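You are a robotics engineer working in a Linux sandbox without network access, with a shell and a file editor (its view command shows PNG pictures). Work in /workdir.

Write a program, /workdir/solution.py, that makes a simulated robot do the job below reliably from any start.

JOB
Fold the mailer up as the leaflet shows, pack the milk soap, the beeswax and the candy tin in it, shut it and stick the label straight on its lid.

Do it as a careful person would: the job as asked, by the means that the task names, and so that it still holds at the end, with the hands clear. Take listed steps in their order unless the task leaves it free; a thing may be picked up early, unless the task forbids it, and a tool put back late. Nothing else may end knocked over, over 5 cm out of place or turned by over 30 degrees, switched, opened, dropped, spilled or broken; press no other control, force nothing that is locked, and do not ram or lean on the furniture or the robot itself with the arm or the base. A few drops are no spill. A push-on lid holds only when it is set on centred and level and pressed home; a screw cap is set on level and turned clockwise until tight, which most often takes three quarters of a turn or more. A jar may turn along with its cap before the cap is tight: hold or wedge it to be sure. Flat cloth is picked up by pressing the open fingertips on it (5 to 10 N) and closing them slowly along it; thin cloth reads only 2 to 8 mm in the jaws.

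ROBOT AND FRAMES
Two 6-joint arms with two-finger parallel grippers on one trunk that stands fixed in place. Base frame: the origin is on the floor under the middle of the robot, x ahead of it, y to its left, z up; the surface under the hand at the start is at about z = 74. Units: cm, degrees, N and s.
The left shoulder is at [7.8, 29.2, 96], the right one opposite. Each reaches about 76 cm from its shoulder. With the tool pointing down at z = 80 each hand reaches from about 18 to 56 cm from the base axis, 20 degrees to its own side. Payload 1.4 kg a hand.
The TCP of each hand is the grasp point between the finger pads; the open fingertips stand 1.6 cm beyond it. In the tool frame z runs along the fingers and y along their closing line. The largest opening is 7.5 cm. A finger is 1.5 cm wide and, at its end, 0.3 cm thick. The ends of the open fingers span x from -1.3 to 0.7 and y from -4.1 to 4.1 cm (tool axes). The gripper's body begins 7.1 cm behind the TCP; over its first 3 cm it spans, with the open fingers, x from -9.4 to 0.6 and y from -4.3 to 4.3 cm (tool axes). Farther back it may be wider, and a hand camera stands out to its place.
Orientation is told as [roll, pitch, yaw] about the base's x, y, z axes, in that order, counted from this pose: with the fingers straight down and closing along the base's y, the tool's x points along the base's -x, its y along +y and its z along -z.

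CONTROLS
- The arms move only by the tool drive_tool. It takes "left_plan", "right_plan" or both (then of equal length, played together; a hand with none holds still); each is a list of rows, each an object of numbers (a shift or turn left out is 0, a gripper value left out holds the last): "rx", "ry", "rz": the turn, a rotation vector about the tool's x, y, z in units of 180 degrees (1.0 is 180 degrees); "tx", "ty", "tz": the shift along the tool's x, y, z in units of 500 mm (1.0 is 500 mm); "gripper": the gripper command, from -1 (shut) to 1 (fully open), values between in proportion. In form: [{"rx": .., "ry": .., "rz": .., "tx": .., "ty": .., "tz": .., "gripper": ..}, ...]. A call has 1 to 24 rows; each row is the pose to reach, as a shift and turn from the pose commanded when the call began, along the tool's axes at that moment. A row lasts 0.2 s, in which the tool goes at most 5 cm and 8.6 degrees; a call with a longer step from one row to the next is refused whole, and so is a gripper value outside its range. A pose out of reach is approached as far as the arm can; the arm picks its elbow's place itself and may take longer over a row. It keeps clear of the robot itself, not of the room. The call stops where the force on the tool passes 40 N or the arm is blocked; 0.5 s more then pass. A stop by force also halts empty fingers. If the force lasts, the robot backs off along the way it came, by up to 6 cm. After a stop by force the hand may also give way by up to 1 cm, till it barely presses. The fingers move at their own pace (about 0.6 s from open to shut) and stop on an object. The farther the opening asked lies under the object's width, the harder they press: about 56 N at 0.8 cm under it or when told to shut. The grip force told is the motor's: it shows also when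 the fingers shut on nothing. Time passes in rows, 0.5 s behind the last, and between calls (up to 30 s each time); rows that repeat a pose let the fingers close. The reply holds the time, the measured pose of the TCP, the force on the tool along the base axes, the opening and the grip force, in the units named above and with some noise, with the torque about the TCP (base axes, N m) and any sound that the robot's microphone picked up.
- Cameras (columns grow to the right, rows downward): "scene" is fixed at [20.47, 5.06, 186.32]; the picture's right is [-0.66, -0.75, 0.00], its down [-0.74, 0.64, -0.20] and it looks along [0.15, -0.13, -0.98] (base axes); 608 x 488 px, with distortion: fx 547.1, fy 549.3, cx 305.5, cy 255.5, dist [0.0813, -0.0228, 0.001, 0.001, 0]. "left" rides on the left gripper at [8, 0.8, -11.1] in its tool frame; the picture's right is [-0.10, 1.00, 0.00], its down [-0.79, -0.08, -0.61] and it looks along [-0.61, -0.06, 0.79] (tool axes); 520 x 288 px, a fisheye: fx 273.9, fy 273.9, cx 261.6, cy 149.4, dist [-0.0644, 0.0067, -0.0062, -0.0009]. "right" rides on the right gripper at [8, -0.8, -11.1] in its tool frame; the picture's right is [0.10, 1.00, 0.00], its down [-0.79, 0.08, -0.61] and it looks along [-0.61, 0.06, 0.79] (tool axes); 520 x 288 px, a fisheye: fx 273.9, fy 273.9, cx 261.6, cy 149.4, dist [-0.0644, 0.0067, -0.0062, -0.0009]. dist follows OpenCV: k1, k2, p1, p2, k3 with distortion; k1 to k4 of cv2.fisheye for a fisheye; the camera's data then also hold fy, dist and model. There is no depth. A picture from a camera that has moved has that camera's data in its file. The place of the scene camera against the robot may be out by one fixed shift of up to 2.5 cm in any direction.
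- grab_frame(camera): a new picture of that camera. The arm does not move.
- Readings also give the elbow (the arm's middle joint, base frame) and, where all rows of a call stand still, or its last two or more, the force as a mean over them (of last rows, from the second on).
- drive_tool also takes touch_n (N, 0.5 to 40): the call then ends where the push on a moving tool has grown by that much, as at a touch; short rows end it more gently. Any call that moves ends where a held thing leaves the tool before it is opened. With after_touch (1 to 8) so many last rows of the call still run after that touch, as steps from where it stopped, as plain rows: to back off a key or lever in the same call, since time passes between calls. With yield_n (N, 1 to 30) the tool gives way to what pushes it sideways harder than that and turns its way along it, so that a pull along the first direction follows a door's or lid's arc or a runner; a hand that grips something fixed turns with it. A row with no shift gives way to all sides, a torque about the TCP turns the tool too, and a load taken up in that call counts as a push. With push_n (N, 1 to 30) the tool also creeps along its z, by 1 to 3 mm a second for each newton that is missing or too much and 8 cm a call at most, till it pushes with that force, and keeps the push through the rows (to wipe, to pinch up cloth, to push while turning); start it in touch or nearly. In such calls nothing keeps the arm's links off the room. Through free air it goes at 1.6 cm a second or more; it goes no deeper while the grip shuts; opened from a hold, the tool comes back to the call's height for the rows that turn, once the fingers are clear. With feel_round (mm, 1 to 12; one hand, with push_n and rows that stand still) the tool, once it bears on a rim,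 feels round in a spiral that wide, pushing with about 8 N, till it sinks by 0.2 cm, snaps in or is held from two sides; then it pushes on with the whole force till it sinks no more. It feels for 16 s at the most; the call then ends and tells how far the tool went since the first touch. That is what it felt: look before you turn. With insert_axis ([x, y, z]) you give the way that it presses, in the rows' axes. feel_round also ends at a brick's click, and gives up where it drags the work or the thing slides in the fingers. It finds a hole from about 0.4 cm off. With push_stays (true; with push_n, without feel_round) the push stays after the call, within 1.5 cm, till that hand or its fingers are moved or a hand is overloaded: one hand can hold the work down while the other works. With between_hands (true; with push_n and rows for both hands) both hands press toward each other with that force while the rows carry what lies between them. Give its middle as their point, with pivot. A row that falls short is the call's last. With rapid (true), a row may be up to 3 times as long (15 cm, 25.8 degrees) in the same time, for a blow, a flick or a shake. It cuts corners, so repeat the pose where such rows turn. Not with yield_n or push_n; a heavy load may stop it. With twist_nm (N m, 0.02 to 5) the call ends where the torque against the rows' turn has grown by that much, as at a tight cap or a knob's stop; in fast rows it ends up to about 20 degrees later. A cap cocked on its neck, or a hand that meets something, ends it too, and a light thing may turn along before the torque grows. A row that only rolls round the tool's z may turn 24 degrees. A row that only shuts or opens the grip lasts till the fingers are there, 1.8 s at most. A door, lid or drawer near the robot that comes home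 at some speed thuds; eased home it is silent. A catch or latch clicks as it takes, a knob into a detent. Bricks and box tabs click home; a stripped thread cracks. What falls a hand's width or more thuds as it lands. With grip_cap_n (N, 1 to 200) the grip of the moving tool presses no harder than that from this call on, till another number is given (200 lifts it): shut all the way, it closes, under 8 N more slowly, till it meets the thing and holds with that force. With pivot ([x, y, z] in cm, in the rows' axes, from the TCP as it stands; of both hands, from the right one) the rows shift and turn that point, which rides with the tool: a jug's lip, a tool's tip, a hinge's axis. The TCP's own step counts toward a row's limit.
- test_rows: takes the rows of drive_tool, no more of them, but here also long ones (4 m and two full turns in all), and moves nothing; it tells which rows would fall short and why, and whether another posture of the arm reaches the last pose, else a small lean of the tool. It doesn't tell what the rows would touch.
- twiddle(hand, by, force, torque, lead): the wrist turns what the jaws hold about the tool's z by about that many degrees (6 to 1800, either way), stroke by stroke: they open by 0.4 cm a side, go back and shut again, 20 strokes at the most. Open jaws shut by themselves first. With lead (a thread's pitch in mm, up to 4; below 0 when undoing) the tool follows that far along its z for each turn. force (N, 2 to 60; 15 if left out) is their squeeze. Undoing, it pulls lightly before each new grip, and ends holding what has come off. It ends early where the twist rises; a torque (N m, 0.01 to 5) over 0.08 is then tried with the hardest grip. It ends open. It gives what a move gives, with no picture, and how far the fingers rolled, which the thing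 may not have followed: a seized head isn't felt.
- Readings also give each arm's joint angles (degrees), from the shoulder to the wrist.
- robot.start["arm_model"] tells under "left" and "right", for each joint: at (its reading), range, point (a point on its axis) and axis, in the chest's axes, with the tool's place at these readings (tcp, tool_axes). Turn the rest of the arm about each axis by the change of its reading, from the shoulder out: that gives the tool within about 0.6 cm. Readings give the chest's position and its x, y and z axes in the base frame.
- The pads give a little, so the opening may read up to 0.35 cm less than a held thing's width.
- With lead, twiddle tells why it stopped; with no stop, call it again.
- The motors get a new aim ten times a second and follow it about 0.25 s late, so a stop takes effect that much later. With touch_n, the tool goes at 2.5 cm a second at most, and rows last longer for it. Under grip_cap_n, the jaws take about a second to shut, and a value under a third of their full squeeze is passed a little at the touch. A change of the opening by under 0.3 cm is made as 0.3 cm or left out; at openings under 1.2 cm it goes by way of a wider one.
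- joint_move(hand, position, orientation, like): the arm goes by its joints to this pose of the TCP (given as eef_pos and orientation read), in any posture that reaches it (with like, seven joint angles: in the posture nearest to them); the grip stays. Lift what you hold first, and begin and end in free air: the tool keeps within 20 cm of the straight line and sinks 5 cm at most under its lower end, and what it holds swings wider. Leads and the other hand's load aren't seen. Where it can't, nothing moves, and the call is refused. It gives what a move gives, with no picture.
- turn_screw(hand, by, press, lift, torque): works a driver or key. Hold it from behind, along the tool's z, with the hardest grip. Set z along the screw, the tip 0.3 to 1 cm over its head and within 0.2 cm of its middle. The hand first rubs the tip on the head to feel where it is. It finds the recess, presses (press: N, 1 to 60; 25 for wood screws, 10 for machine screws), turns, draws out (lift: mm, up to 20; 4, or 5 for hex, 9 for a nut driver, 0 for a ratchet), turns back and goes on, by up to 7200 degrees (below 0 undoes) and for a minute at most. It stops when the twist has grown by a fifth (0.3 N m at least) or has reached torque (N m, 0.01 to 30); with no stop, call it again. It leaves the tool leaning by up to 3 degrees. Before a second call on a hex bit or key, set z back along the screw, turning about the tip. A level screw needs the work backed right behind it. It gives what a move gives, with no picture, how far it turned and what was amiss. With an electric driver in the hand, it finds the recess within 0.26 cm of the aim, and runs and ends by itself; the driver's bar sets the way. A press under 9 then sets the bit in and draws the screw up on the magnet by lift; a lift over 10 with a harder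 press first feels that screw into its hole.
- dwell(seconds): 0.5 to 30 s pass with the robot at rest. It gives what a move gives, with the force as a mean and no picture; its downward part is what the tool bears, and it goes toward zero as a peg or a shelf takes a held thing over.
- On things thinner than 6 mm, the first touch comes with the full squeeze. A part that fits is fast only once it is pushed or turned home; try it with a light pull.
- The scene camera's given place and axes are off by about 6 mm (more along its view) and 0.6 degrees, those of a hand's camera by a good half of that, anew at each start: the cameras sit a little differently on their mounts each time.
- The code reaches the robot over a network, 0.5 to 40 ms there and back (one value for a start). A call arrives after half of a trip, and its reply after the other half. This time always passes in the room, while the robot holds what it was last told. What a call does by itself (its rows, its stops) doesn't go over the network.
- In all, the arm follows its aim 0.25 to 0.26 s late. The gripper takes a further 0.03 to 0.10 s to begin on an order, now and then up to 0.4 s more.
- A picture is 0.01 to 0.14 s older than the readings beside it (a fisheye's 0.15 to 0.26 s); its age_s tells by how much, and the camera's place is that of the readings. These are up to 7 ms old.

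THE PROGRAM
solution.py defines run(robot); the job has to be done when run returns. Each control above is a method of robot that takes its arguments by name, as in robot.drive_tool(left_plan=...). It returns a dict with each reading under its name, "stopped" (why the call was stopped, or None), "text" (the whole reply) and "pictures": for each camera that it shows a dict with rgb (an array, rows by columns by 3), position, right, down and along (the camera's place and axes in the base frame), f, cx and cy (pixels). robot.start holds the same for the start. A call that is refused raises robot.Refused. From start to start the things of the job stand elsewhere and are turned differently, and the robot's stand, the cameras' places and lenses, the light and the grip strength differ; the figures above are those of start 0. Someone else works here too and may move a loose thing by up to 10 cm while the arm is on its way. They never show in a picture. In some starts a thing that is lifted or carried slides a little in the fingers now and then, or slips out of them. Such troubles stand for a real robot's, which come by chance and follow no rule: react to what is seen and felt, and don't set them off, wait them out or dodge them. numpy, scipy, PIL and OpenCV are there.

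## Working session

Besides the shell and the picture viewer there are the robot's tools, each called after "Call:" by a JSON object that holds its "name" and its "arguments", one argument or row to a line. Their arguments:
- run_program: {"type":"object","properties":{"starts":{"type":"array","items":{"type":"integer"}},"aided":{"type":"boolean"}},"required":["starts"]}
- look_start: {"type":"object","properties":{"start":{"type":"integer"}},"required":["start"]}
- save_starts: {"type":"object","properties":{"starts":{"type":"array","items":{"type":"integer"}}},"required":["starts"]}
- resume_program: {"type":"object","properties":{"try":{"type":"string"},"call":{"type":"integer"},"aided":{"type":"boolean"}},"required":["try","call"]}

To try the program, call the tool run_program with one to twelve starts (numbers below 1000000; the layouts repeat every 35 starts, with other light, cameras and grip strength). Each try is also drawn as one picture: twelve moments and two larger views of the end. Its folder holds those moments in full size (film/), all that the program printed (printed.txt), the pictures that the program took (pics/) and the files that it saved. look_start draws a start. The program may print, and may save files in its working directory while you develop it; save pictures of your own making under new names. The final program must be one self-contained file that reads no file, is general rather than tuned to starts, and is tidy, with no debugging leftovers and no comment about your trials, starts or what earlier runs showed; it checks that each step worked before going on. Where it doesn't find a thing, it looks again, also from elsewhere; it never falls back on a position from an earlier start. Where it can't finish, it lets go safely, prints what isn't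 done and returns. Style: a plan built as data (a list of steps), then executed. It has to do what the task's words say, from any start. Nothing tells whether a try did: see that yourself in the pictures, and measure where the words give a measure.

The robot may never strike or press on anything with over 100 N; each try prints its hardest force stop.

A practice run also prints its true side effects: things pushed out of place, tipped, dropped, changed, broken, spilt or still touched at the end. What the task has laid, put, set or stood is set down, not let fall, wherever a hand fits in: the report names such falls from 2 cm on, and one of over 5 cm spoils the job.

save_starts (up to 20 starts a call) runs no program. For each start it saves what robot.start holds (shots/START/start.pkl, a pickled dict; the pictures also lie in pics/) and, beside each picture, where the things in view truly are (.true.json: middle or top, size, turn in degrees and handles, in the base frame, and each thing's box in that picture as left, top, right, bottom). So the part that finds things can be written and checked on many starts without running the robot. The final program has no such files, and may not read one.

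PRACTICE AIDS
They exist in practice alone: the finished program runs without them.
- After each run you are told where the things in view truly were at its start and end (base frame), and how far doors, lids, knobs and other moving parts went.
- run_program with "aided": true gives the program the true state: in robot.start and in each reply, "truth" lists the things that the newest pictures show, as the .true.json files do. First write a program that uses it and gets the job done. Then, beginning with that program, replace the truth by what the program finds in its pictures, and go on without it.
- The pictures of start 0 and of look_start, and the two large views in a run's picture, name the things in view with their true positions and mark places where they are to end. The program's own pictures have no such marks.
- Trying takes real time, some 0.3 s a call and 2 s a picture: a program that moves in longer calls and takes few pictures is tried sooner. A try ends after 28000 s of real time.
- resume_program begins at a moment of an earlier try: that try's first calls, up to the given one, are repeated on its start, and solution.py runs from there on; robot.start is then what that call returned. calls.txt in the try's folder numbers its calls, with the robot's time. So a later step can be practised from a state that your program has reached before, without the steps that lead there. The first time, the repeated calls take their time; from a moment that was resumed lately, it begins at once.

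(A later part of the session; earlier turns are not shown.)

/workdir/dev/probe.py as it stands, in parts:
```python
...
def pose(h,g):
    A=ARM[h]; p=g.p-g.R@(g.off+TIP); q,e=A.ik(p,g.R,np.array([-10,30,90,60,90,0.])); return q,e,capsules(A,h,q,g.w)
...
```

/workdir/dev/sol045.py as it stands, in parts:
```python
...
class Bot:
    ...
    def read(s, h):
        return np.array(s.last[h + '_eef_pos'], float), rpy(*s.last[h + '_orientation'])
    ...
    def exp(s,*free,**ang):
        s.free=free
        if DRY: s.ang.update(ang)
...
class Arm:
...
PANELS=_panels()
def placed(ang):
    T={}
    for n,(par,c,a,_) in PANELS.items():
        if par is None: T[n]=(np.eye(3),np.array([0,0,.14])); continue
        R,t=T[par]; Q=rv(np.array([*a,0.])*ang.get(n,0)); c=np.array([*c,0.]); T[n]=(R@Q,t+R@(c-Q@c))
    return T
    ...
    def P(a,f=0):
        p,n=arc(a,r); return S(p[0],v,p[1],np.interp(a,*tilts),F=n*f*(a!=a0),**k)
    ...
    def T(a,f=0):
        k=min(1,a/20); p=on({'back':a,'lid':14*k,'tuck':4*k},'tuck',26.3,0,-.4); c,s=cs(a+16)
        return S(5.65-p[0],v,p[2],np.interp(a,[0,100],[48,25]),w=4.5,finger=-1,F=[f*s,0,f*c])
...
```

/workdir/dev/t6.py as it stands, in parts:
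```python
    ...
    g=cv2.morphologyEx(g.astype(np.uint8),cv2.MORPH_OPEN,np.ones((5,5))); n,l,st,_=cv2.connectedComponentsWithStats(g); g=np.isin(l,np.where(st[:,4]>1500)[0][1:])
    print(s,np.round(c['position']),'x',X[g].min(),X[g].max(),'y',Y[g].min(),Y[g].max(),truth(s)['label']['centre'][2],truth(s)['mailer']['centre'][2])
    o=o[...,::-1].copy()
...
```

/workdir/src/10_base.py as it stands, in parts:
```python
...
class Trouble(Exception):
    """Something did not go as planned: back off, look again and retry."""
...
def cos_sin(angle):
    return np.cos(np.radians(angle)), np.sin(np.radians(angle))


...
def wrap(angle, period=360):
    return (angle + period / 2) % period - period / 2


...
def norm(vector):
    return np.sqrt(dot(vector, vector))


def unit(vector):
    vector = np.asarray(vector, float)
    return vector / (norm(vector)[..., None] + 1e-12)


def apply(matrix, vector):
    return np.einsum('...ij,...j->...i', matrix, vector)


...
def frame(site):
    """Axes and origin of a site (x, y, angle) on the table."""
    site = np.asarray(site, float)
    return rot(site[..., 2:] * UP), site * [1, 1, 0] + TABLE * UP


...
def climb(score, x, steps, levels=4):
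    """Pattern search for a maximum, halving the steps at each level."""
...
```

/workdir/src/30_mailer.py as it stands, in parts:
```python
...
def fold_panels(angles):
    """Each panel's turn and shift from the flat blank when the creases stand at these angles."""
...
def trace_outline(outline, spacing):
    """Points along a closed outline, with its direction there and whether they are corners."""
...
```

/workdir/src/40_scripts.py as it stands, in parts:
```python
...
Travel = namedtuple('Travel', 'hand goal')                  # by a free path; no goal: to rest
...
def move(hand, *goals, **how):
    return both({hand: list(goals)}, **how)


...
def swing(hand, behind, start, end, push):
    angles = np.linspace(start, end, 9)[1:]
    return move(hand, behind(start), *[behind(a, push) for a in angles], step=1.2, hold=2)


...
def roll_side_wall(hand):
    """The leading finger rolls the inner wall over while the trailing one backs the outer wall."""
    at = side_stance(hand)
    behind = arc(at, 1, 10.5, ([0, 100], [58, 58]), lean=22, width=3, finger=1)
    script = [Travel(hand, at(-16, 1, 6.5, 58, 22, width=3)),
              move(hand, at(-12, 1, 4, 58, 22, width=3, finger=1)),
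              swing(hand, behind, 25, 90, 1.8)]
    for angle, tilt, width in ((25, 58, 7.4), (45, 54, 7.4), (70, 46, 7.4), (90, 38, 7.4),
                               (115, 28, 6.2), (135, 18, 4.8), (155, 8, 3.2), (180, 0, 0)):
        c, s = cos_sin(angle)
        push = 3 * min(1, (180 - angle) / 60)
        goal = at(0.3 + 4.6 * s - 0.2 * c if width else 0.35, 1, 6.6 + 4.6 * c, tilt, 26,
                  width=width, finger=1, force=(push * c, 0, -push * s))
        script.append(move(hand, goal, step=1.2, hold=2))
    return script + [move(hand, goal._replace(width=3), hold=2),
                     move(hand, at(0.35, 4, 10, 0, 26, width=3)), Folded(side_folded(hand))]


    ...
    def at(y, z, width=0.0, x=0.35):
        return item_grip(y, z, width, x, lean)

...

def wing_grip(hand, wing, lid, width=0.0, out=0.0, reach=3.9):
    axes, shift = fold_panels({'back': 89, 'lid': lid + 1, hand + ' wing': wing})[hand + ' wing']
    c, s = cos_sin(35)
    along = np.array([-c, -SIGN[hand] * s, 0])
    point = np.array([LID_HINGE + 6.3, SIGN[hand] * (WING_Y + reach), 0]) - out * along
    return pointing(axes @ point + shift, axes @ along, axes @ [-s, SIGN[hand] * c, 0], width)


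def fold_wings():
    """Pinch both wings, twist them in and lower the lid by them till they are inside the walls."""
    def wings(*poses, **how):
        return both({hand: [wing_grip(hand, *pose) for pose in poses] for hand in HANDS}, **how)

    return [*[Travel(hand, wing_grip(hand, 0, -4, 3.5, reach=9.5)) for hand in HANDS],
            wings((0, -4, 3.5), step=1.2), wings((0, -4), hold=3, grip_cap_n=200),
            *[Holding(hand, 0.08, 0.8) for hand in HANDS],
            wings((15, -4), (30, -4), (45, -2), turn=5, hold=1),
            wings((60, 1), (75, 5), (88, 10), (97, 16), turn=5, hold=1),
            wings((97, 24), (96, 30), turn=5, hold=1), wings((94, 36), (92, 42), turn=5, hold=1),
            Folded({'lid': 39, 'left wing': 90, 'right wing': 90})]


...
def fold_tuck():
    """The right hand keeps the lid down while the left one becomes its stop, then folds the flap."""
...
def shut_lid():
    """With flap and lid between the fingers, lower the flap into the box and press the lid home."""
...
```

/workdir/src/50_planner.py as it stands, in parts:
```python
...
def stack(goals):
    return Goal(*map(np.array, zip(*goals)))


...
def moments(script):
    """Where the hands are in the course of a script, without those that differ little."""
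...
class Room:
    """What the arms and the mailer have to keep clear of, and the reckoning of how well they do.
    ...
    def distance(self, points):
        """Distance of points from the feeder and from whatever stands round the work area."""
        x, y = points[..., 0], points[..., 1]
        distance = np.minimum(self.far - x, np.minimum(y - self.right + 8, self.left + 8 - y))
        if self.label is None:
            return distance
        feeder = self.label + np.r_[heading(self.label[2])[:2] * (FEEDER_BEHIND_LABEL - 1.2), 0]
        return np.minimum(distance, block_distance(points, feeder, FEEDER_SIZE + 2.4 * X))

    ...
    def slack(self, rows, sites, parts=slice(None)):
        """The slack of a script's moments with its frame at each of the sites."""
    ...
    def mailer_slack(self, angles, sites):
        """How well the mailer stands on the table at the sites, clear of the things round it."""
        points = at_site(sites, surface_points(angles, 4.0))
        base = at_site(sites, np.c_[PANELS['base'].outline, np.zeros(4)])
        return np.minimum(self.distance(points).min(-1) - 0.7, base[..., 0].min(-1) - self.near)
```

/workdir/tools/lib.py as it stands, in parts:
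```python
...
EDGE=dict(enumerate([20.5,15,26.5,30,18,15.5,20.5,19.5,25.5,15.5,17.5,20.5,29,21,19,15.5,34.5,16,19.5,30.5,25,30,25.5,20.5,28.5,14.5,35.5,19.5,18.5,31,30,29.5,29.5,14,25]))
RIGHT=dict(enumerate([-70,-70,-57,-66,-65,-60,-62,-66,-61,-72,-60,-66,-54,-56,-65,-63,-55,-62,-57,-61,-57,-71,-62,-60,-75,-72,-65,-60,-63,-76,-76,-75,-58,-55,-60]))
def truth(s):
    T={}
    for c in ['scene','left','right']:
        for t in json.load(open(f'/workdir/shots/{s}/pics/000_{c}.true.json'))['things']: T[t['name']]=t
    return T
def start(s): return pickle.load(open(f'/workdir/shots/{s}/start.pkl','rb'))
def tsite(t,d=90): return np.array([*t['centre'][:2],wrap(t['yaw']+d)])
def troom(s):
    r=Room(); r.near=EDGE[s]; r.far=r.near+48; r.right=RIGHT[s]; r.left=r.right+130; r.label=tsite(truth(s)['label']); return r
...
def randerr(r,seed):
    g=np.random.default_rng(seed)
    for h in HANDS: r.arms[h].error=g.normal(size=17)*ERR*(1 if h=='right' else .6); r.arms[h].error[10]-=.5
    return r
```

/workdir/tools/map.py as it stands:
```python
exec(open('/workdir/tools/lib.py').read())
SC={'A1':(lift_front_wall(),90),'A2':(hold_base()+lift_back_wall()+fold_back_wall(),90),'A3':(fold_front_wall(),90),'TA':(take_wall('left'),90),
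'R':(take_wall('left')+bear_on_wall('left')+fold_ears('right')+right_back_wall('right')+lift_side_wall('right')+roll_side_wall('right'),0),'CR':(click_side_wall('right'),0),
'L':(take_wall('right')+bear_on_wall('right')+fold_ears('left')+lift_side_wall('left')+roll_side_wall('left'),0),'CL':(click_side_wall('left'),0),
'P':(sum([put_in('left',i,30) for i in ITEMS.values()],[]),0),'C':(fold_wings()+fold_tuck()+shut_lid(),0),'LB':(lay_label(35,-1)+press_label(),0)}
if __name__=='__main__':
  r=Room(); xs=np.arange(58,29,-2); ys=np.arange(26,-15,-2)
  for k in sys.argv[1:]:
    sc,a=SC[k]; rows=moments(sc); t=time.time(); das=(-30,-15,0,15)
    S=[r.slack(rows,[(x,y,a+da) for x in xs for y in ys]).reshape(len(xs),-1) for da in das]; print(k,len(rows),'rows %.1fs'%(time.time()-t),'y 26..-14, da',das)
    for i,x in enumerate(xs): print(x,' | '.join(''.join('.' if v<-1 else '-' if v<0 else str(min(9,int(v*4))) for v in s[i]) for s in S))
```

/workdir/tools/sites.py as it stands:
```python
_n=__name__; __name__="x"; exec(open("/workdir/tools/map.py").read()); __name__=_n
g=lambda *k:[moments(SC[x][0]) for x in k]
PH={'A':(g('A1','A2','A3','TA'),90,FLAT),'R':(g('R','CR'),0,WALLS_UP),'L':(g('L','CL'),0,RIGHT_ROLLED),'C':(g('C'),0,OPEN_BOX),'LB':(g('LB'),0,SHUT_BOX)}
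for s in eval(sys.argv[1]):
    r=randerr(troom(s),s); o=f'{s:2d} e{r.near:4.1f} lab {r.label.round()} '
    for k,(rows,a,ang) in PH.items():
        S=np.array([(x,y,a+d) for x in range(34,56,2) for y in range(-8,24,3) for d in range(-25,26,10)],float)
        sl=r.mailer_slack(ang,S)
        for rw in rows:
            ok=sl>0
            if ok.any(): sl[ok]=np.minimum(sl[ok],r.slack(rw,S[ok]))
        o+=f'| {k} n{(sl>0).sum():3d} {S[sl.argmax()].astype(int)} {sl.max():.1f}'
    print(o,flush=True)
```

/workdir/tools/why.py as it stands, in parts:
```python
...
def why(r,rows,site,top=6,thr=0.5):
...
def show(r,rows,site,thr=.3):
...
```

```bash
cd /workdir; python3 - <<'EOF'
p='src/40_scripts.py'; s=open(p).read()
s=s.replace("""    c, s = cos_sin(35)
    along = np.array([-c, -SIGN[hand] * s, 0])""","""    c, s = cos_sin(WING_SLANT[hand])
    along = np.array([-c, -SIGN[hand] * s, 0])""")
s=s.replace("def wing_grip(hand,","WING_SLANT = {'left': 29, 'right': 41}   # unlike, so that the wrists pass above one another\n\n\ndef wing_grip(hand,")
s=s.replace("""    script = [Travel(hand, at(-16, 1, 6.5, 58, 22, width=3)),
              move(hand, at(-12, 1, 4, 58, 22, width=3, finger=1)),
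              swing(hand, behind, 25, 90, 1.8)]""","""    script = [Travel(hand, at(-15, 1, 7, 58, 22, width=3)),
              move(hand, at(-12, 1, 5, 58, 22, width=3, finger=1)),
              swing(hand, behind, 32, 90, 1.8)]""")
open(p,'w').write(s)
p='src/50_planner.py'; s=open(p).read()
s=s.replace("""        distance = np.minimum(self.far - x, np.minimum(y - self.right + 8, self.left + 8 - y))""","""        leaflet = 0.87 * (self.far - x) + 0.45 * (points[..., 2] - TABLE)
        distance = np.minimum(leaflet, np.minimum(y - self.right + 8, self.left + 8 - y))""")
open(p,'w').write(s)
EOF
cat > /tmp/w.py <<'EOF'
__name__="x"; exec(open("/workdir/tools/why.py").read())
S=np.array([(x,y,d) for x in range(40,52,2) for y in range(-6,14,3) for d in (-10,0,10)],float)
for psis in eval(sys.argv[1]):
    WING_SLANT.update(left=psis[0],right=psis[1]); rows=moments(fold_wings()+fold_tuck()+shut_lid()); o=[]
    for s in (1,22,10,25,11,23,2,3):
        sl=randerr(troom(s),s).slack(rows,S); o.append('%2d %4.1f'%((sl>0).sum(),sl.max()))
    print(psis,' | '.join(o),flush=True)
EOF
export OMP_NUM_THREADS=1 OPENBLAS_NUM_THREADS=1; (python3 /tmp/w.py "[(35,35),(29,41),(41,29)]" >/tmp/a.txt & python3 /tmp/w.py "[(25,37),(37,25),(32,44),(44,32)]" > /tmp/b.txt; wait); cat /tmp/a.txt /tmp/b.txt
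```

```text
(35, 35)  6  0.3 |  0 -0.5 |  0 -0.0 | 13  1.3 |  7  0.5 | 10  0.6 |  9  0.7 | 15  1.3
(29, 41)  8  0.2 |  4  0.2 | 10  0.2 |  6  0.2 | 15  0.2 |  5  0.2 |  3  0.2 |  6  0.2
(41, 29)  8  0.2 |  9  0.2 |  8  0.2 |  8  0.2 |  7  0.2 | 11  0.2 | 14  0.2 | 15  0.2
(25, 37) 15  1.2 | 12  1.0 | 19  1.2 | 13  1.2 | 23  1.2 | 15  1.2 | 12  1.2 | 15  1.2
(37, 25) 15  1.0 | 11  1.1 | 11  1.2 | 13  1.2 | 12  1.2 | 17  1.2 | 20  1.2 | 22  1.2
(32, 44)  0 -0.6 |  0 -0.6 |  0 -0.6 |  0 -0.6 |  0 -0.6 |  0 -0.6 |  0 -0.6 |  0 -0.6
(44, 32)  0 -0.6 |  0 -0.6 |  0 -0.6 |  0 -0.6 |  0 -0.6 |  0 -0.6 |  0 -0.6 |  0 -0.6
```

```bash
cd /workdir; grep -h " l at" runs/040_start28/printed.txt | grep wingL | head -7 | sed 's/beL.*lid/ lid/; s/outL.*topR ..//' | cut -c1-200; ls runs | tail -20; grep -n "def wingpose" -A8 dev/ops4.py
```

```text
45 -2 l at [ 3.8 10.8 13.1] err [ 0.2 -0.1  0.1] F [ 2. -0.  0.] w 0.22 | M [44.4, 1.9, 74.2] 2.0 t0 back 89  lid -3  wingL 44 wingR 45
97 16 l at [ 0.9  7.6 11.9] err [ 0.2 -0.2  0.3] F [-0. -1.  1.] w 0.22 | M [44.3, 1.9, 74.2] 0.0 t0 back 89  lid 13  wingL 96 wingR 94
96 30 l at [-0.2  7.7 10.4] err [ 0.1 -0.1  0.3] F [-1. -0. -0.] w 0.22 | M [44.5, 2.1, 74.2] 0.0 t0 back 89  lid 27  wingL 95 wingR 94
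92 42 l at [-1.   8.2  8.9] err [-0.1  0.1  0.2] F [ 1. -0.  1.] w 0.22 | M [44.4, 2.2, 74.2] 0.0 t0 back 89  lid 27  wingL 91 wingR 90
open l at [-1.   8.3  8.8] err [-0.1  0.2  0.2] F [0. 0. 1.] w 1.4 | M [44.4, 2.1, 74.1] 1.0 t0 back 91  lid 38  wingL 88 wingR 88
out l at [-5.2  8.4 10.1] err [0.1 0.4 0.4] F [ 1. -1. -2.] w 1.4 | M [44.4, 2.1, 74.1] 1.0 t0 back 91  lid 38  wingL 88 wingR 88
026_start28
027_start28
028_start28
029_start28
030_start28
031_start28
032_start28
033_start28
034_start28
035_start28
036_start28
037_start28
038_start28
039_start28
040_start28
041_start28
042_start28
043_start28
044_start28
045_start28
6:def wingpose(M,h,phi,lam,w=0,out=0,psi=50,s=6.3,d=3.9,back=85,F=Z3):
7-    sg=1 if h=='left' else -1; n='wingL' if sg>0 else 'wingR'; c,si=cs(psi); ax=np.array([-c,-sg*si,0])
8-    return along(pframe(M,n,back=back,lid=lam+90-back,**{n:phi}),np.array([12.13+s,sg*(8.2+d),0])-ax*out,ax,[-si,sg*c,0],w)._replace(F=np.asarray(F,float))
9-def tops(b,h,fs=(6,14,24)):
10-    sg=1 if h=='left' else -1; S=b.side(0,9.33*sg,0,-sg); n='L' if sg>0 else 'R'; G=lambda z,f=0:S(.35,.5,z,0,8,spin=90,F=[0,0,-f])
11-    b.exp(); b.do(h,S(-4,4,14,0,8,spin=90),G(8)); b.exp('top'+n,'in'+n,'out'+n,'fe'+n,'be'+n); b.do(h,G(6.9),step=.4)
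12-    for f in fs: b.do(h,G(6.9,f),hold=2); b.show(h,'top %d'%f)
13-    b.do(h,G(6.9),G(9),S(-4,4,14,0,8,spin=90)); b.truth()
14-ITEMS={'milk soap':(7.2,4.6,2.),'beeswax':(7.8,3.,1.7),'candy tin':(4.9,4.9,1.8)}
```

```bash
cd /workdir; python3 - <<'EOF'
p='src/40_scripts.py'; s=open(p).read()
s=s.replace("WING_SLANT = {'left': 29, 'right': 41}","WING_SLANT = {'left': 37, 'right': 33}")
s=s.replace("(88, 10), (97, 16), turn=5","(88, 10), (95, 16), turn=5").replace("wings((97, 24), (96, 30), turn=5, hold=1), wings((94, 36)","wings((95, 24), (95, 30), turn=5, hold=1), wings((94, 36)")
open(p,'w').write(s)
EOF
export OMP_NUM_THREADS=1 OPENBLAS_NUM_THREADS=1; (python3 /tmp/w.py "[(35,35),(33,37)]" >/tmp/a.txt & python3 /tmp/w.py "[(37,33),(38,32)]" > /tmp/b.txt; wait); cat /tmp/a.txt /tmp/b.txt
cat > /tmp/w2.py <<'EOF'
__name__="x"; exec(open("/workdir/tools/why.py").read())
rows=moments(SC['R'][0])
S=np.array([(x,y,d) for x in range(32,52,2) for y in range(8,27,2) for d in range(-20,31,10)],float)
for s in eval(sys.argv[1]):
    r=randerr(troom(s),s); sl=r.mailer_slack(WALLS_UP,S); ok=sl>0; sl[ok]=np.minimum(sl[ok],r.slack(rows,S[ok])); ok=sl>-.5;sl[ok]=np.minimum(sl[ok],r.slack(moments(SC['CR'][0]),S[ok]));  print(s,(sl>0).sum(),sl.max().round(1)); show(r,rows,S[sl.argmax()],1.0)
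EOF
(python3 /tmp/w2.py "13,10,5" >/tmp/a.txt & python3 /tmp/w2.py "20,33,22" > /tmp/b.txt; wait); cat /tmp/a.txt /tmp/b.txt
```

```text
(35, 35) 16  1.0 |  6  0.2 | 14  0.8 | 13  1.7 | 17  1.3 | 17  1.4 | 13  1.3 | 15  1.7
(33, 37) 16  1.2 |  9  0.6 | 16  1.2 | 10  1.2 | 19  1.2 | 12  1.2 | 11  1.2 | 11  1.2
(37, 33) 13  0.9 | 10  0.6 | 13  1.0 | 13  1.2 | 13  1.2 | 16  1.2 | 16  1.2 | 16  1.2
(38, 32) 12  1.0 | 10  0.9 | 13  1.0 | 11  1.0 | 11  1.0 | 16  1.0 | 17  1.0 | 18  1.0
13 4 0.4
[34. 20. 20.] 115
    5 114 l trunk 0.4 [-5.6  4.   3.8]
    91 93 r clear 0.6 [ -1.  -21.3   5. ]
10 12 1.4
[36. 18. 10.] 115
5 18 1.8
[36. 18. 10.] 115
20 3 1.0
[36. 18. 10.] 115
    93 93 r clear 1.0 [ -1.  -21.3   5. ]
33 42 2.8
[36. 16. 20.] 115
22 35 2.1
[38. 16. 10.] 115
```

```bash
cd /workdir
cat > src/60_vision.py <<'EOF'
# ---------------------------------------------------------------- seeing

CELL = 0.5
GRID = np.stack(np.meshgrid(np.arange(10, 100, CELL), np.arange(-80, 80, CELL), [TABLE],
                            indexing='ij'), -1)[:, :, 0]
Shape = namedtuple('Shape', 'points tangents normals')
RIMS = [trace_outline(panel.outline, 0.8) for panel in PANELS.values()]
RIM_POINTS, RIM_TANGENTS, RIM_CORNERS = map(np.concatenate, zip(*RIMS))
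RIM_PANEL = np.repeat(np.arange(len(RIMS)), [len(rim[0]) for rim in RIMS])
RIM_SPLITS = np.flatnonzero(np.diff(RIM_PANEL)) + 1


def ramp(value, zero, one):
    return np.clip((value - zero) / (one - zero), 0, 1)


def mailer_shape(site, angles):
    placed, (turn, origin) = fold_panels(angles), frame(site)
    axes, shifts = map(np.array, zip(*[placed[name] for name in PANELS]))
    axes, shifts = (turn @ axes)[RIM_PANEL], (shifts @ turn.T + origin)[RIM_PANEL]
    return Shape(apply(axes, RIM_POINTS) + shifts, apply(axes, RIM_TANGENTS), axes[..., 2])


def camera_pose(data):
    axes = np.stack([data['right'], data['down'], data['along']], -1)
    return np.array(data['position'], float), Rotation.from_matrix(axes).as_matrix()


class Picture:
    """A picture with its camera's pose. Colours are log ratios against the table's green, so
    that the light and the camera's cast drop out: `red` and `blue` to green, and `light`."""

    def __init__(self, data, position, axes):
        self.lens, self.position, self.axes = data, position, axes
        rgb = cv2.GaussianBlur(data['rgb'].astype(np.float32), (0, 0), 0.8) + 4
        red, green, blue = np.moveaxis(np.log(rgb), -1, 0)
        tones = np.stack([red - green, blue - green, green], -1)
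        table = self.table_tone(tones)
        self.red, self.blue, self.light = np.moveaxis(tones - table, -1, 0)
        self.warmth = rgb[..., 0] - np.exp(table[0] - table[1] + 0.28) * rgb[..., 2]
        lit = ramp(self.light, -1.3, -0.9)
        self.green = lit * ramp(self.red, 0.14, 0.08) * ramp(abs(self.blue), 0.24, 0.16)
        self.white = (ramp(self.light, 0.35, 0.55) * ramp(self.red, 0.05, 0.11)
                      * ramp(self.red - self.blue, 0.36, 0.26))
        self.card = (lit * ramp(self.red - self.blue, 0.22, 0.34) * ramp(self.red, 0.12, 0.2)
                     * ramp(self.blue, 0.0, -0.06))
        self.evidence = self.card - self.green - 0.3 * self.white

    def table_tone(self, tones):
        seen = self.sample(tones, GRID[30:130:3, 60:-60:3], np.nan).reshape(-1, 3)
        seen = seen[(seen[:, 0] < 0) & (seen[:, 2] > 3.2)]
        if len(seen) < 20:
            raise Trouble('the table is not in view')
        tone = np.median(seen[seen[:, 0] <= np.percentile(seen[:, 0], 60)], 0)
        for _ in range(4):
            near = norm((seen - tone) / [0.08, 0.08, 0.5])
            tone = np.median(seen[near <= max(1.2, near.min())], 0)
        return tone

    def project(self, points):
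        x, y, z = np.moveaxis((points - self.position) @ self.axes, -1, 0)
        lens, k = self.lens, self.lens['dist']
        if lens['model'] == 'fisheye':
            radius = np.hypot(x, y) + 1e-9
            angle = np.arctan2(radius, z)
            scale = angle / radius * np.polyval([*k[3::-1], 1], np.minimum(angle, 1.25) ** 2)
            u, v = x * scale, y * scale
        else:
            x, y = x / z, y / z
            r2 = np.minimum(x * x + y * y, 1)
            scale = np.polyval([k[4], k[1], k[0], 1], r2) + 2 * (k[2] * y + k[3] * x)
            u, v = x * scale + k[3] * r2, y * scale + k[2] * r2
        return np.stack([lens['f'] * u + lens['cx'], lens['fy'] * v + lens['cy']], -1)

    @staticmethod
    def at_pixels(image, pixels, outside=0.0):
        return cv2.remap(image.astype(np.float32, copy=False), pixels.astype(np.float32), None,
                         cv2.INTER_LINEAR, borderValue=[outside] * 4)

    def sample(self, image, points, outside=0.0):
        return self.at_pixels(image, self.project(points), outside)

    def mask(self, polygons):
        mask = np.zeros(self.red.shape, np.uint8)
        for pixels in polygons:
            cv2.fillPoly(mask, [np.round(pixels * 16).astype(np.int32)], 1, shift=4)
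        return mask

    def keep_to_table(self, room):
        """The floor has the colour of card, so what lies beyond the table's rim says nothing."""
        rim = trace_outline([(room.near + 0.5, room.right), (110, room.right), (110, room.left),
                             (room.near + 0.5, room.left)], 3.0)[0] + TABLE * UP
        self.evidence *= self.mask([self.project(rim)])

    def silhouette(self, shape):
        return self.mask(np.split(self.project(shape.points), RIM_SPLITS))

    def overlap(self, shape):
        return float(np.sum(self.evidence, where=self.silhouette(shape) > 0))

    def edges(self, shape, reach):
        """Pair the shape's outline with the card's edges found within so many pixels of it:
        rim indices, shifts onto the card's face, the edges' pixels and their normals."""
        pixels, mask = self.project(shape.points), self.silhouette(shape)
        normals = unit(self.project(shape.points + 0.1 * shape.tangents) - pixels) @ [[0, 1], [-1, 0]]
        behind, before = self.at_pixels(mask, pixels[:, None] + [[-3], [3]] * normals[:, None]).T
        index = np.flatnonzero((abs(behind - before) > 0.8) & ~RIM_CORNERS)
        if not len(index):
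            return index, np.zeros((0, 3)), np.zeros((0, 2)), np.zeros((0, 2))
        normals = normals[index] * np.sign(behind - before)[index, None]
        lift = shape.normals[index] * CARD / 2
        moved = self.project(shape.points[index] + lift) - pixels[index]
        outward = np.sign(dot(moved, normals))[:, None]
        pixels, offsets = pixels[index] + outward * moved, np.arange(-reach - 3, reach + 3.1, 0.5)
        lines = pixels[:, None] + offsets[:, None] * normals[:, None]
        warmth, evidence = self.at_pixels(self.warmth, lines), self.at_pixels(self.evidence, lines)
        drop = np.maximum(warmth[:, 4:-8] - warmth[:, 8:-4], 0)
        offsets, usable = offsets[6:-6], (evidence[:, :-12] > 0.5) & (evidence[:, 12:] < -0.2)
        best = np.argmax(drop * usable * (1 - 0.3 * abs(offsets) / reach), 1)
        rows, inner = np.arange(len(best)), np.clip(best, 1, len(offsets) - 2)
        a, b, c = (drop[rows, inner + k] for k in (-1, 0, 1))
        good = usable[rows, best] & (best == inner) & (b > 6) & (b >= a) & (b >= c)
        found = offsets[inner] + 0.25 * (a - c) / (a - 2 * b + c - 1e-6)
        return (index[good], (outward * lift)[good], (pixels + found[:, None] * normals)[good],
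                normals[good])


def align(pictures, shape_of, prior, reaches, start=None):
    """Fit the parameters of a shape to the edges in the pictures. Gives them, their information
    and how many points of the outline lie on an edge."""
    x = np.zeros(len(prior)) if start is None else start
    for reach in reaches:
        pairs = [picture.edges(shape_of(x), reach) for picture in pictures]

        def misses(x):
            points = shape_of(x).points
            return np.concatenate([dot(picture.project(points[index] + lift) - pixels, normals)
                                   for picture, (index, lift, pixels, normals)
                                   in zip(pictures, pairs)])

        x, information = fit(misses, prior, max(0.7, reach / 4), x, 2)
    return x, information, int(np.sum(abs(misses(x)) < 1.2))


def locate_mailer(pictures, site, angles, free=()):
    """The mailer's site, the angles of the `free` creases, and the share of its silhouette that
    the pictures gainsay. The search starts from what is expected."""
    def state(x):
        return site + x[:3], {**angles, **{name: angles.get(name, 0) + change
                                           for name, change in zip(free, x[3:])}}

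    def score(x):
        shape = mailer_shape(*state(x))
        return sum(picture.overlap(shape) for picture in pictures) - 0.3 * abs(x[3:]).sum()

    x = climb(score, np.zeros(3 + len(free)), [2, 2, 4] + len(free) * [0], 3)[0]
    for k, name in 2 * list(enumerate(free, 3)):
        trials = np.tile(x, (10, 1))
        trials[1:, k] = np.arange(0, 121, 15) - angles.get(name, 0)
        x = max(trials, key=score)
    x = climb(score, x, [1, 1, 2] + len(free) * [8], 3)[0]
    settled = x.copy()
    x = settled + align(pictures, lambda change: mailer_shape(*state(settled + change)),
                        [0.5, 0.5, 1.5] + len(free) * [2.0], (4, 3, 2))[0]
    shape = mailer_shape(*state(x))
    inside = np.concatenate([picture.evidence[cv2.erode(picture.silhouette(shape), None) > 0]
                             for picture in pictures])
    return *state(x), (np.sum(inside < -0.5) + 50) / (np.sum(abs(inside) > 0.5) + 50)


def resect(picture, site, prior):
    """The shift and turn, about the site, that take the flat blank to where the picture shows
    it; their information; and the number of edge points that agree."""
    flat, centre = mailer_shape(site, FLAT), frame(site)[1]

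    def shape_of(x):
        turn = rot(x[3:])
        return Shape((flat.points - centre) @ turn.T + centre + x[:3], flat.tangents @ turn.T,
                     flat.normals @ turn.T)

    x = climb(lambda x: picture.overlap(shape_of(x)), np.zeros(6), [2, 2, 1, 0, 0, 4], 3)[0]
    return align([picture], shape_of, prior, (12, 8, 5, 3, 3), x)


def best_placement(evidence, polygons, bearings):
    """The site at which outlines cover the most evidence, given on the grid, and how much."""
    size = int(max(norm(np.array(polygon)).max() for polygon in polygons) / CELL) + 2
    best = -np.inf, None
    for angle in bearings:
        stencil = np.zeros((2 * size + 1,) * 2, np.float32)
        for polygon in polygons:
            cells = np.array(polygon) @ rot(angle * UP)[:2, :2].T / CELL + size
            cv2.fillPoly(stencil, [np.round(cells[:, ::-1] * 16).astype(np.int32)], 1, shift=4)
        scores = cv2.filter2D(evidence, -1, stencil / stencil.sum(), borderType=cv2.BORDER_CONSTANT)
        cell = np.unravel_index(scores.argmax(), scores.shape)
        best = max(best, (scores[cell], (*GRID[cell][:2], angle)), key=lambda pair: pair[0])
    return np.array(best[1]), best[0]


def find_blank(picture):
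    outlines = [panel.outline for panel in PANELS.values()]
    return best_placement(picture.sample(picture.evidence, GRID), outlines, range(-180, 180, 5))


def survey_room(picture, room):
    """Find the table's rim and the foot of the leaflet that leans at its back."""
    green = ndimage.binary_opening(picture.sample(picture.green, GRID) > 0.5, np.ones((3, 3)))
    rows, columns = (np.flatnonzero(green.sum(axis) * CELL > 8) for axis in (1, 0))
    if not (len(rows) and len(columns)):
        raise Trouble('the table is not in view')
    room.near, (room.right, room.left) = GRID[rows[0], 0, 0], GRID[0, columns[[0, -1]], 1]
    white = ndimage.binary_opening(picture.sample(picture.white, GRID) > 0.5, np.ones((1, 25)))
    behind = white & (GRID[..., 0] > room.near + 35) & (abs(GRID[..., 1]) < 40)
    room.far = GRID[behind][:, 0].min(initial=room.near + 65) - 0.5
    return green
EOF
cat > /tmp/v.py <<'EOF'
exec(open('/workdir/tools/lib.py').read())
ims=[]
for s in range(35):
    d=start(s)['pictures']['scene']; t0=time.time(); P=Picture(d,*camera_pose(d)); r=Room(); survey_room(P,r); P.keep_to_table(r)
    site,sc=find_blank(P); x,info,n=resect(P,site,[5,5,1.5,.5,.5,10]); T=tsite(truth(s)['mailer'])
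    print(s,'near %.1f(%.1f) far %.1f r %.0f(%.0f) l %.0f'%(r.near,EDGE[s],r.far-r.near,r.right,RIGHT[s],r.left),'sc %.2f'%sc,'err',(site+x[[0,1,5]]-T)[:2],wrap(site[2]+x[5]-T[2]).round(1),'z,tilt',x[2:5],'sd',np.sqrt(np.diag(np.linalg.inv(info)))[2:5],n,'%.1fs'%(time.time()-t0))
    if s in (1,9,13,16,22,28): ims.append(np.clip(np.stack([P.white,P.green,P.card],-1)*255,0,255).astype(np.uint8))
cv2.imwrite('/workdir/dev/v.jpg',np.vstack([np.hstack(ims[:3]),np.hstack(ims[3:])]),[1,85])
EOF
python3 /tmp/v.py
```

```text
0 near 20.5(20.5) far 45.0 r -70(-70) l 58 sc 0.65 err [0.61 0.07] -0.3 z,tilt [ 1.37  0.03 -0.01] sd [0.27 0.45 0.43] 57 0.3s
1 near 15.0(15.0) far 47.5 r -70(-70) l 60 sc 0.84 err [-0.21 -0.05] -0.0 z,tilt [ 1.17 -0.06 -0.04] sd [0.4  0.44 0.42] 64 0.3s
2 near 26.5(26.5) far 48.5 r -56(-57) l 69 sc 0.69 err [ 1.02 -1.45] -0.1 z,tilt [ 2.86 -0.02 -0.19] sd [0.34 0.45 0.4 ] 64 0.3s
3 near 30.5(30.0) far 47.0 r -66(-66) l 65 sc 0.79 err [ 0.27 -0.23] -0.1 z,tilt [ 1.95  0.02 -0.03] sd [0.24 0.46 0.43] 73 0.3s
4 near 18.0(18.0) far 48.0 r -66(-65) l 64 sc 0.93 err [1.32 0.47] -0.5 z,tilt [ 1.39  0.04 -0.24] sd [0.15 0.37 0.31] 96 0.3s
5 near 16.0(15.5) far 45.0 r -58(-60) l 68 sc 0.52 err [-1.5   0.64] -0.4 z,tilt [0.99 0.11 0.02] sd [0.22 0.42 0.41] 75 0.3s
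6 near 20.0(20.5) far 49.0 r -61(-62) l 59 sc 0.62 err [-0.18 -0.35] 0.7 z,tilt [ 0.94 -0.01 -0.02] sd [0.24 0.45 0.39] 54 0.3s
7 near 19.5(19.5) far 46.0 r -66(-66) l 64 sc 0.71 err [-0.5  -0.74] -0.2 z,tilt [ 1.33 -0.   -0.05] sd [0.28 0.44 0.43] 69 0.3s
8 near 25.5(25.5) far 49.5 r -61(-61) l 70 sc 0.81 err [ 0.21 -0.04] 0.5 z,tilt [ 1.91 -0.01 -0.1 ] sd [0.29 0.46 0.43] 80 0.3s
9 near 15.5(15.5) far 35.0 r -72(-72) l 60 sc 0.83 err [ 0.43 -0.74] 0.9 z,tilt [ 1.93 -0.11 -0.11] sd [0.36 0.45 0.42] 64 0.3s
10 near 17.5(17.5) far 47.0 r -48(-60) l 52 sc 0.63 err [ 0.63 -0.23] 0.8 z,tilt [1.26 0.   0.05] sd [0.24 0.37 0.38] 61 0.3s
11 near 21.0(20.5) far 46.0 r -65(-66) l 52 sc 0.96 err [0.48 0.08] -0.2 z,tilt [ 1.5   0.29 -0.02] sd [0.2  0.29 0.37] 87 0.3s
12 near 29.0(29.0) far 47.0 r -54(-54) l 76 sc 0.90 err [-1.02  1.23] -0.3 z,tilt [ 1.39  0.06 -0.06] sd [0.29 0.47 0.45] 69 0.3s
13 near 21.0(21.0) far 48.5 r -53(-56) l 72 sc 0.76 err [0.76 0.45] 0.1 z,tilt [ 1.69 -0.04 -0.18] sd [0.26 0.44 0.43] 69 0.3s
14 near 19.0(19.0) far 48.0 r -66(-65) l 64 sc 0.94 err [-1.18 -0.11] -0.3 z,tilt [ 0.87 -0.05  0.03] sd [0.24 0.41 0.44] 81 0.3s
15 near 15.5(15.5) far 43.5 r -62(-63) l 64 sc 0.68 err [-0.21 -0.14] 0.8 z,tilt [0.18 0.03 0.05] sd [0.24 0.47 0.39] 65 0.3s
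16 near 34.5(34.5) far 48.0 r -55(-55) l 76 sc 0.72 err [-0.8   0.82] -0.4 z,tilt [ 1.98 -0.06  0.03] sd [0.38 0.46 0.4 ] 71 0.3s
17 near 16.0(16.0) far 45.0 r -62(-62) l 52 sc 0.72 err [ 0.97 -1.47] -0.0 z,tilt [ 1.31  0.01 -0.15] sd [0.29 0.47 0.41] 60 0.3s
18 near 19.5(19.5) far 64.5 r -55(-57) l 67 sc 0.97 err [-0.69 -1.02] -0.0 z,tilt [ 2.59  0.11 -0.01] sd [0.21 0.41 0.32] 97 0.3s
19 near 10.0(30.5) far 64.5 r -62(-61) l 69 sc 0.97 err [ 0.17 -0.67] -0.0 z,tilt [ 1.16 -0.14  0.06] sd [0.3  0.45 0.38] 85 0.3s
20 near 25.0(25.0) far 49.0 r -56(-57) l 72 sc 0.76 err [-0.17  0.65] -0.2 z,tilt [1.37 0.02 0.14] sd [0.2  0.43 0.36] 84 0.3s
21 near 30.5(30.0) far 64.5 r -70(-71) l 60 sc 0.91 err [0.34 0.41] -0.1 z,tilt [ 0.44  0.2  -0.21] sd [0.25 0.4  0.4 ] 99 0.3s
22 near 25.5(25.5) far 48.5 r -62(-62) l 71 sc 0.83 err [0.5  0.23] 0.1 z,tilt [ 2.38 -0.04  0.04] sd [0.36 0.42 0.41] 73 0.3s
23 near 20.5(20.5) far 46.0 r -60(-60) l 70 sc 0.93 err [0.27 0.03] -0.3 z,tilt [ 0.61  0.1  -0.24] sd [0.26 0.42 0.33] 85 0.3s
24 near 28.5(28.5) far 47.0 r -74(-75) l 54 sc 0.60 err [-1.41 -1.18] -0.2 z,tilt [ 1.95 -0.05 -0.11] sd [0.41 0.47 0.46] 53 0.3s
25 near 14.5(14.5) far 49.0 r -72(-72) l 58 sc 0.78 err [-0.73 -0.7 ] 0.0 z,tilt [2.32 0.01 0.01] sd [0.21 0.45 0.35] 69 0.3s
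26 near 35.5(35.5) far 46.5 r -64(-65) l 58 sc 0.91 err [0.24 1.1 ] -0.1 z,tilt [ 1.03  0.01 -0.02] sd [0.29 0.39 0.36] 73 0.3s
27 near 20.0(19.5) far 45.5 r -60(-60) l 70 sc 0.97 err [-0.35 -0.4 ] 1.0 z,tilt [ 0.89 -0.08  0.07] sd [0.2  0.43 0.36] 86 0.3s
28 near 18.5(18.5) far 49.5 r -62(-63) l 62 sc 0.97 err [-1.67  0.53] 0.2 z,tilt [ 1.79  0.02 -0.09] sd [0.24 0.45 0.42] 80 0.3s
29 near 31.0(31.0) far 52.0 r -76(-76) l 56 sc 0.83 err [0.49 0.2 ] 0.4 z,tilt [ 2.05 -0.01 -0.19] sd [0.37 0.42 0.44] 72 0.3s
30 near 30.0(30.0) far 64.5 r -76(-76) l 54 sc 0.97 err [-0.15 -1.24] -0.5 z,tilt [ 1.47  0.03 -0.04] sd [0.28 0.39 0.4 ] 86 0.3s
31 near 29.5(29.5) far 47.5 r -75(-75) l 48 sc 0.95 err [-0.69  0.07] -0.3 z,tilt [1.13 0.15 0.05] sd [0.22 0.32 0.37] 98 0.3s
32 near 30.0(29.5) far 48.0 r -58(-58) l 72 sc 0.67 err [-0.28  2.18] 0.5 z,tilt [ 1.21  0.14 -0.05] sd [0.62 0.4  0.37] 68 0.3s
33 near 14.5(14.0) far 48.5 r -55(-55) l 72 sc 0.63 err [-1.1   0.19] 0.4 z,tilt [ 1.58  0.06 -0.05] sd [0.25 0.47 0.42] 63 0.3s
34 near 25.0(25.0) far 48.5 r -56(-60) l 76 sc 0.80 err [-0.03  0.25] 0.4 z,tilt [ 1.54 -0.01 -0.03] sd [0.3  0.48 0.44] 53 0.3s
```

View /workdir/dev/v.jpg

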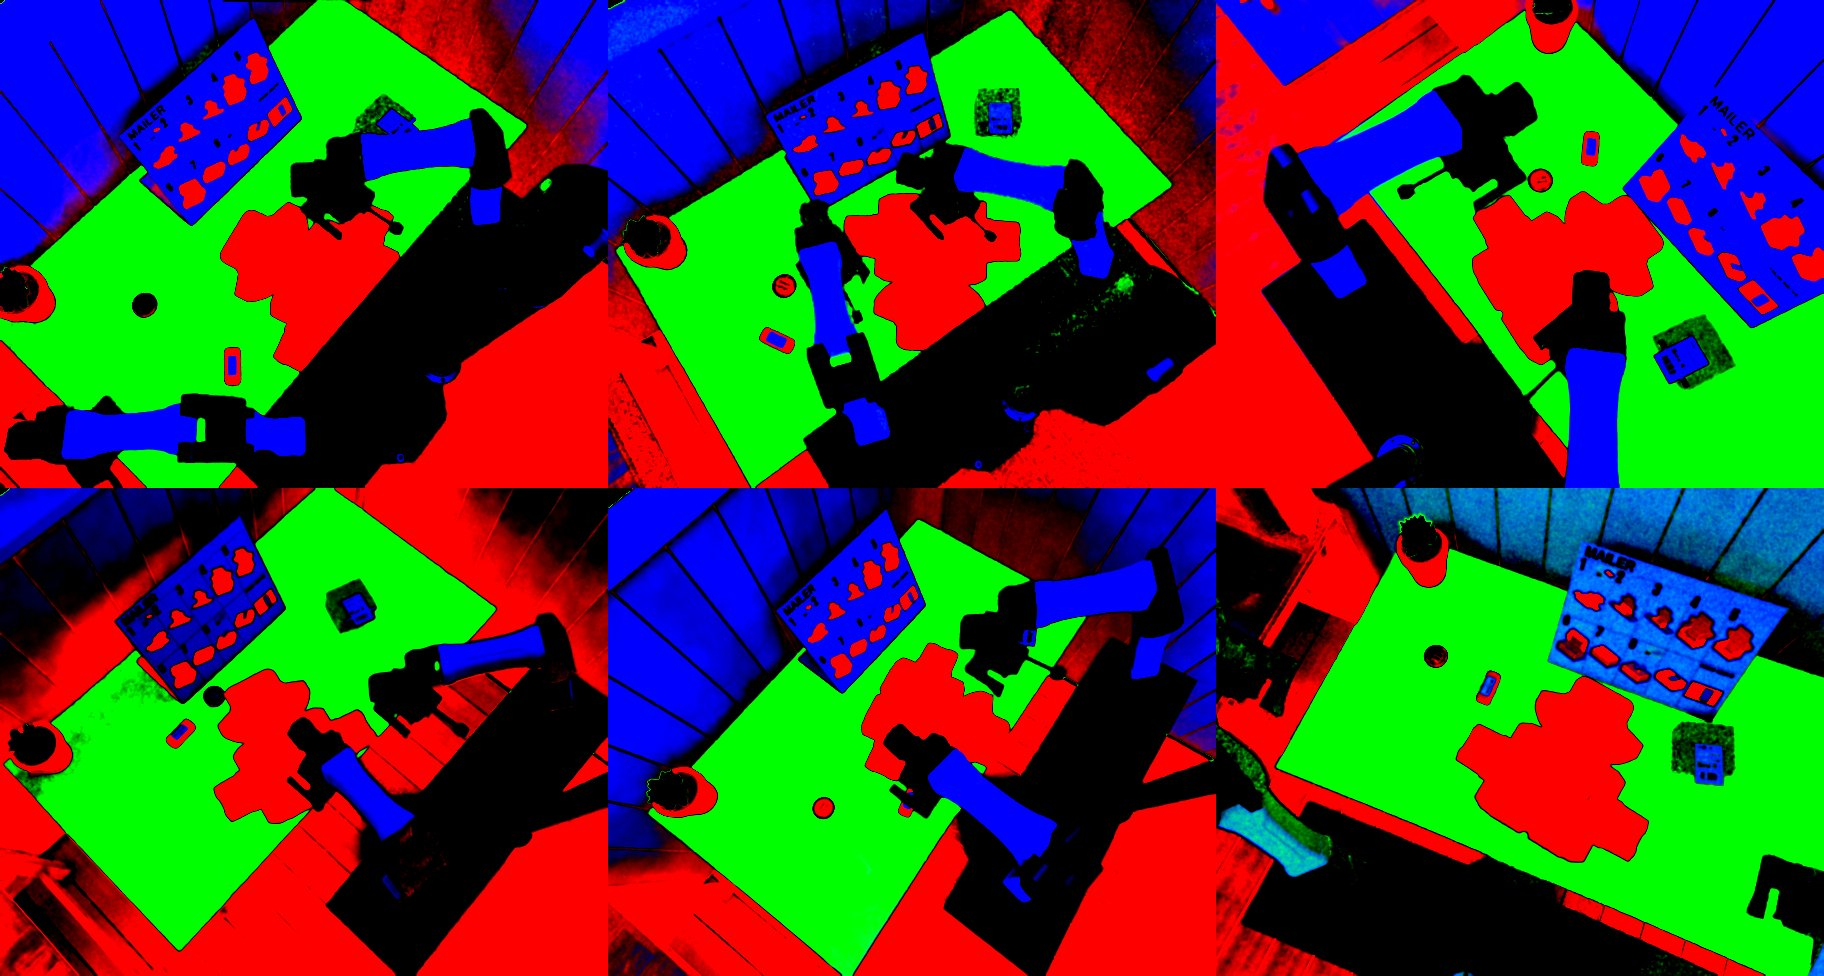

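```bash
cd /workdir; cat > /tmp/v2.py <<'EOF'
exec(open('/workdir/tools/lib.py').read())
ims=[]
for s in (28,30):
    d=start(s)['pictures']['scene']; P=Picture(d,*camera_pose(d)); r=Room(); survey_room(P,r); P.keep_to_table(r)
    site,sc=find_blank(P); x,info,n=resect(P,site,[5,5,1.5,.5,.5,10])
    flat,c=mailer_shape(site,FLAT),frame(site)[1]; R=rot(x[3:]); sh=Shape((flat.points-c)@R.T+c+x[:3],flat.tangents@R.T,flat.normals@R.T)
    i,l,px,nn=P.edges(sh,3); e=dot(px-P.project(sh.points[i]+l),nn); print(len(i),np.percentile(e,[5,25,50,75,95]))
    uv=P.project(sh.points); lo=np.maximum(uv.min(0)-10,0).astype(int); im=cv2.resize(d['rgb'][lo[1]:lo[1]+260,lo[0]:lo[0]+260,::-1],None,fx=3.6,fy=3.6,interpolation=cv2.INTER_NEAREST); im=cv2.copyMakeBorder(im,0,936-im.shape[0],0,936-im.shape[1],0)
    for p in uv: cv2.circle(im,tuple(((p-lo+.5)*3.6).astype(int)),1,(255,0,0),-1)
    for p in px: cv2.circle(im,tuple(((p-lo+.5)*3.6).astype(int)),2,(0,0,255),-1)
    ims.append(im)
cv2.imwrite('/workdir/dev/v2.jpg',np.hstack(ims),[1,90])
EOF
python3 /tmp/v2.py
```

```text
81 [-0.2  -0.08  0.03  0.11  0.23]
87 [-0.22 -0.07  0.04  0.15  0.24]
```

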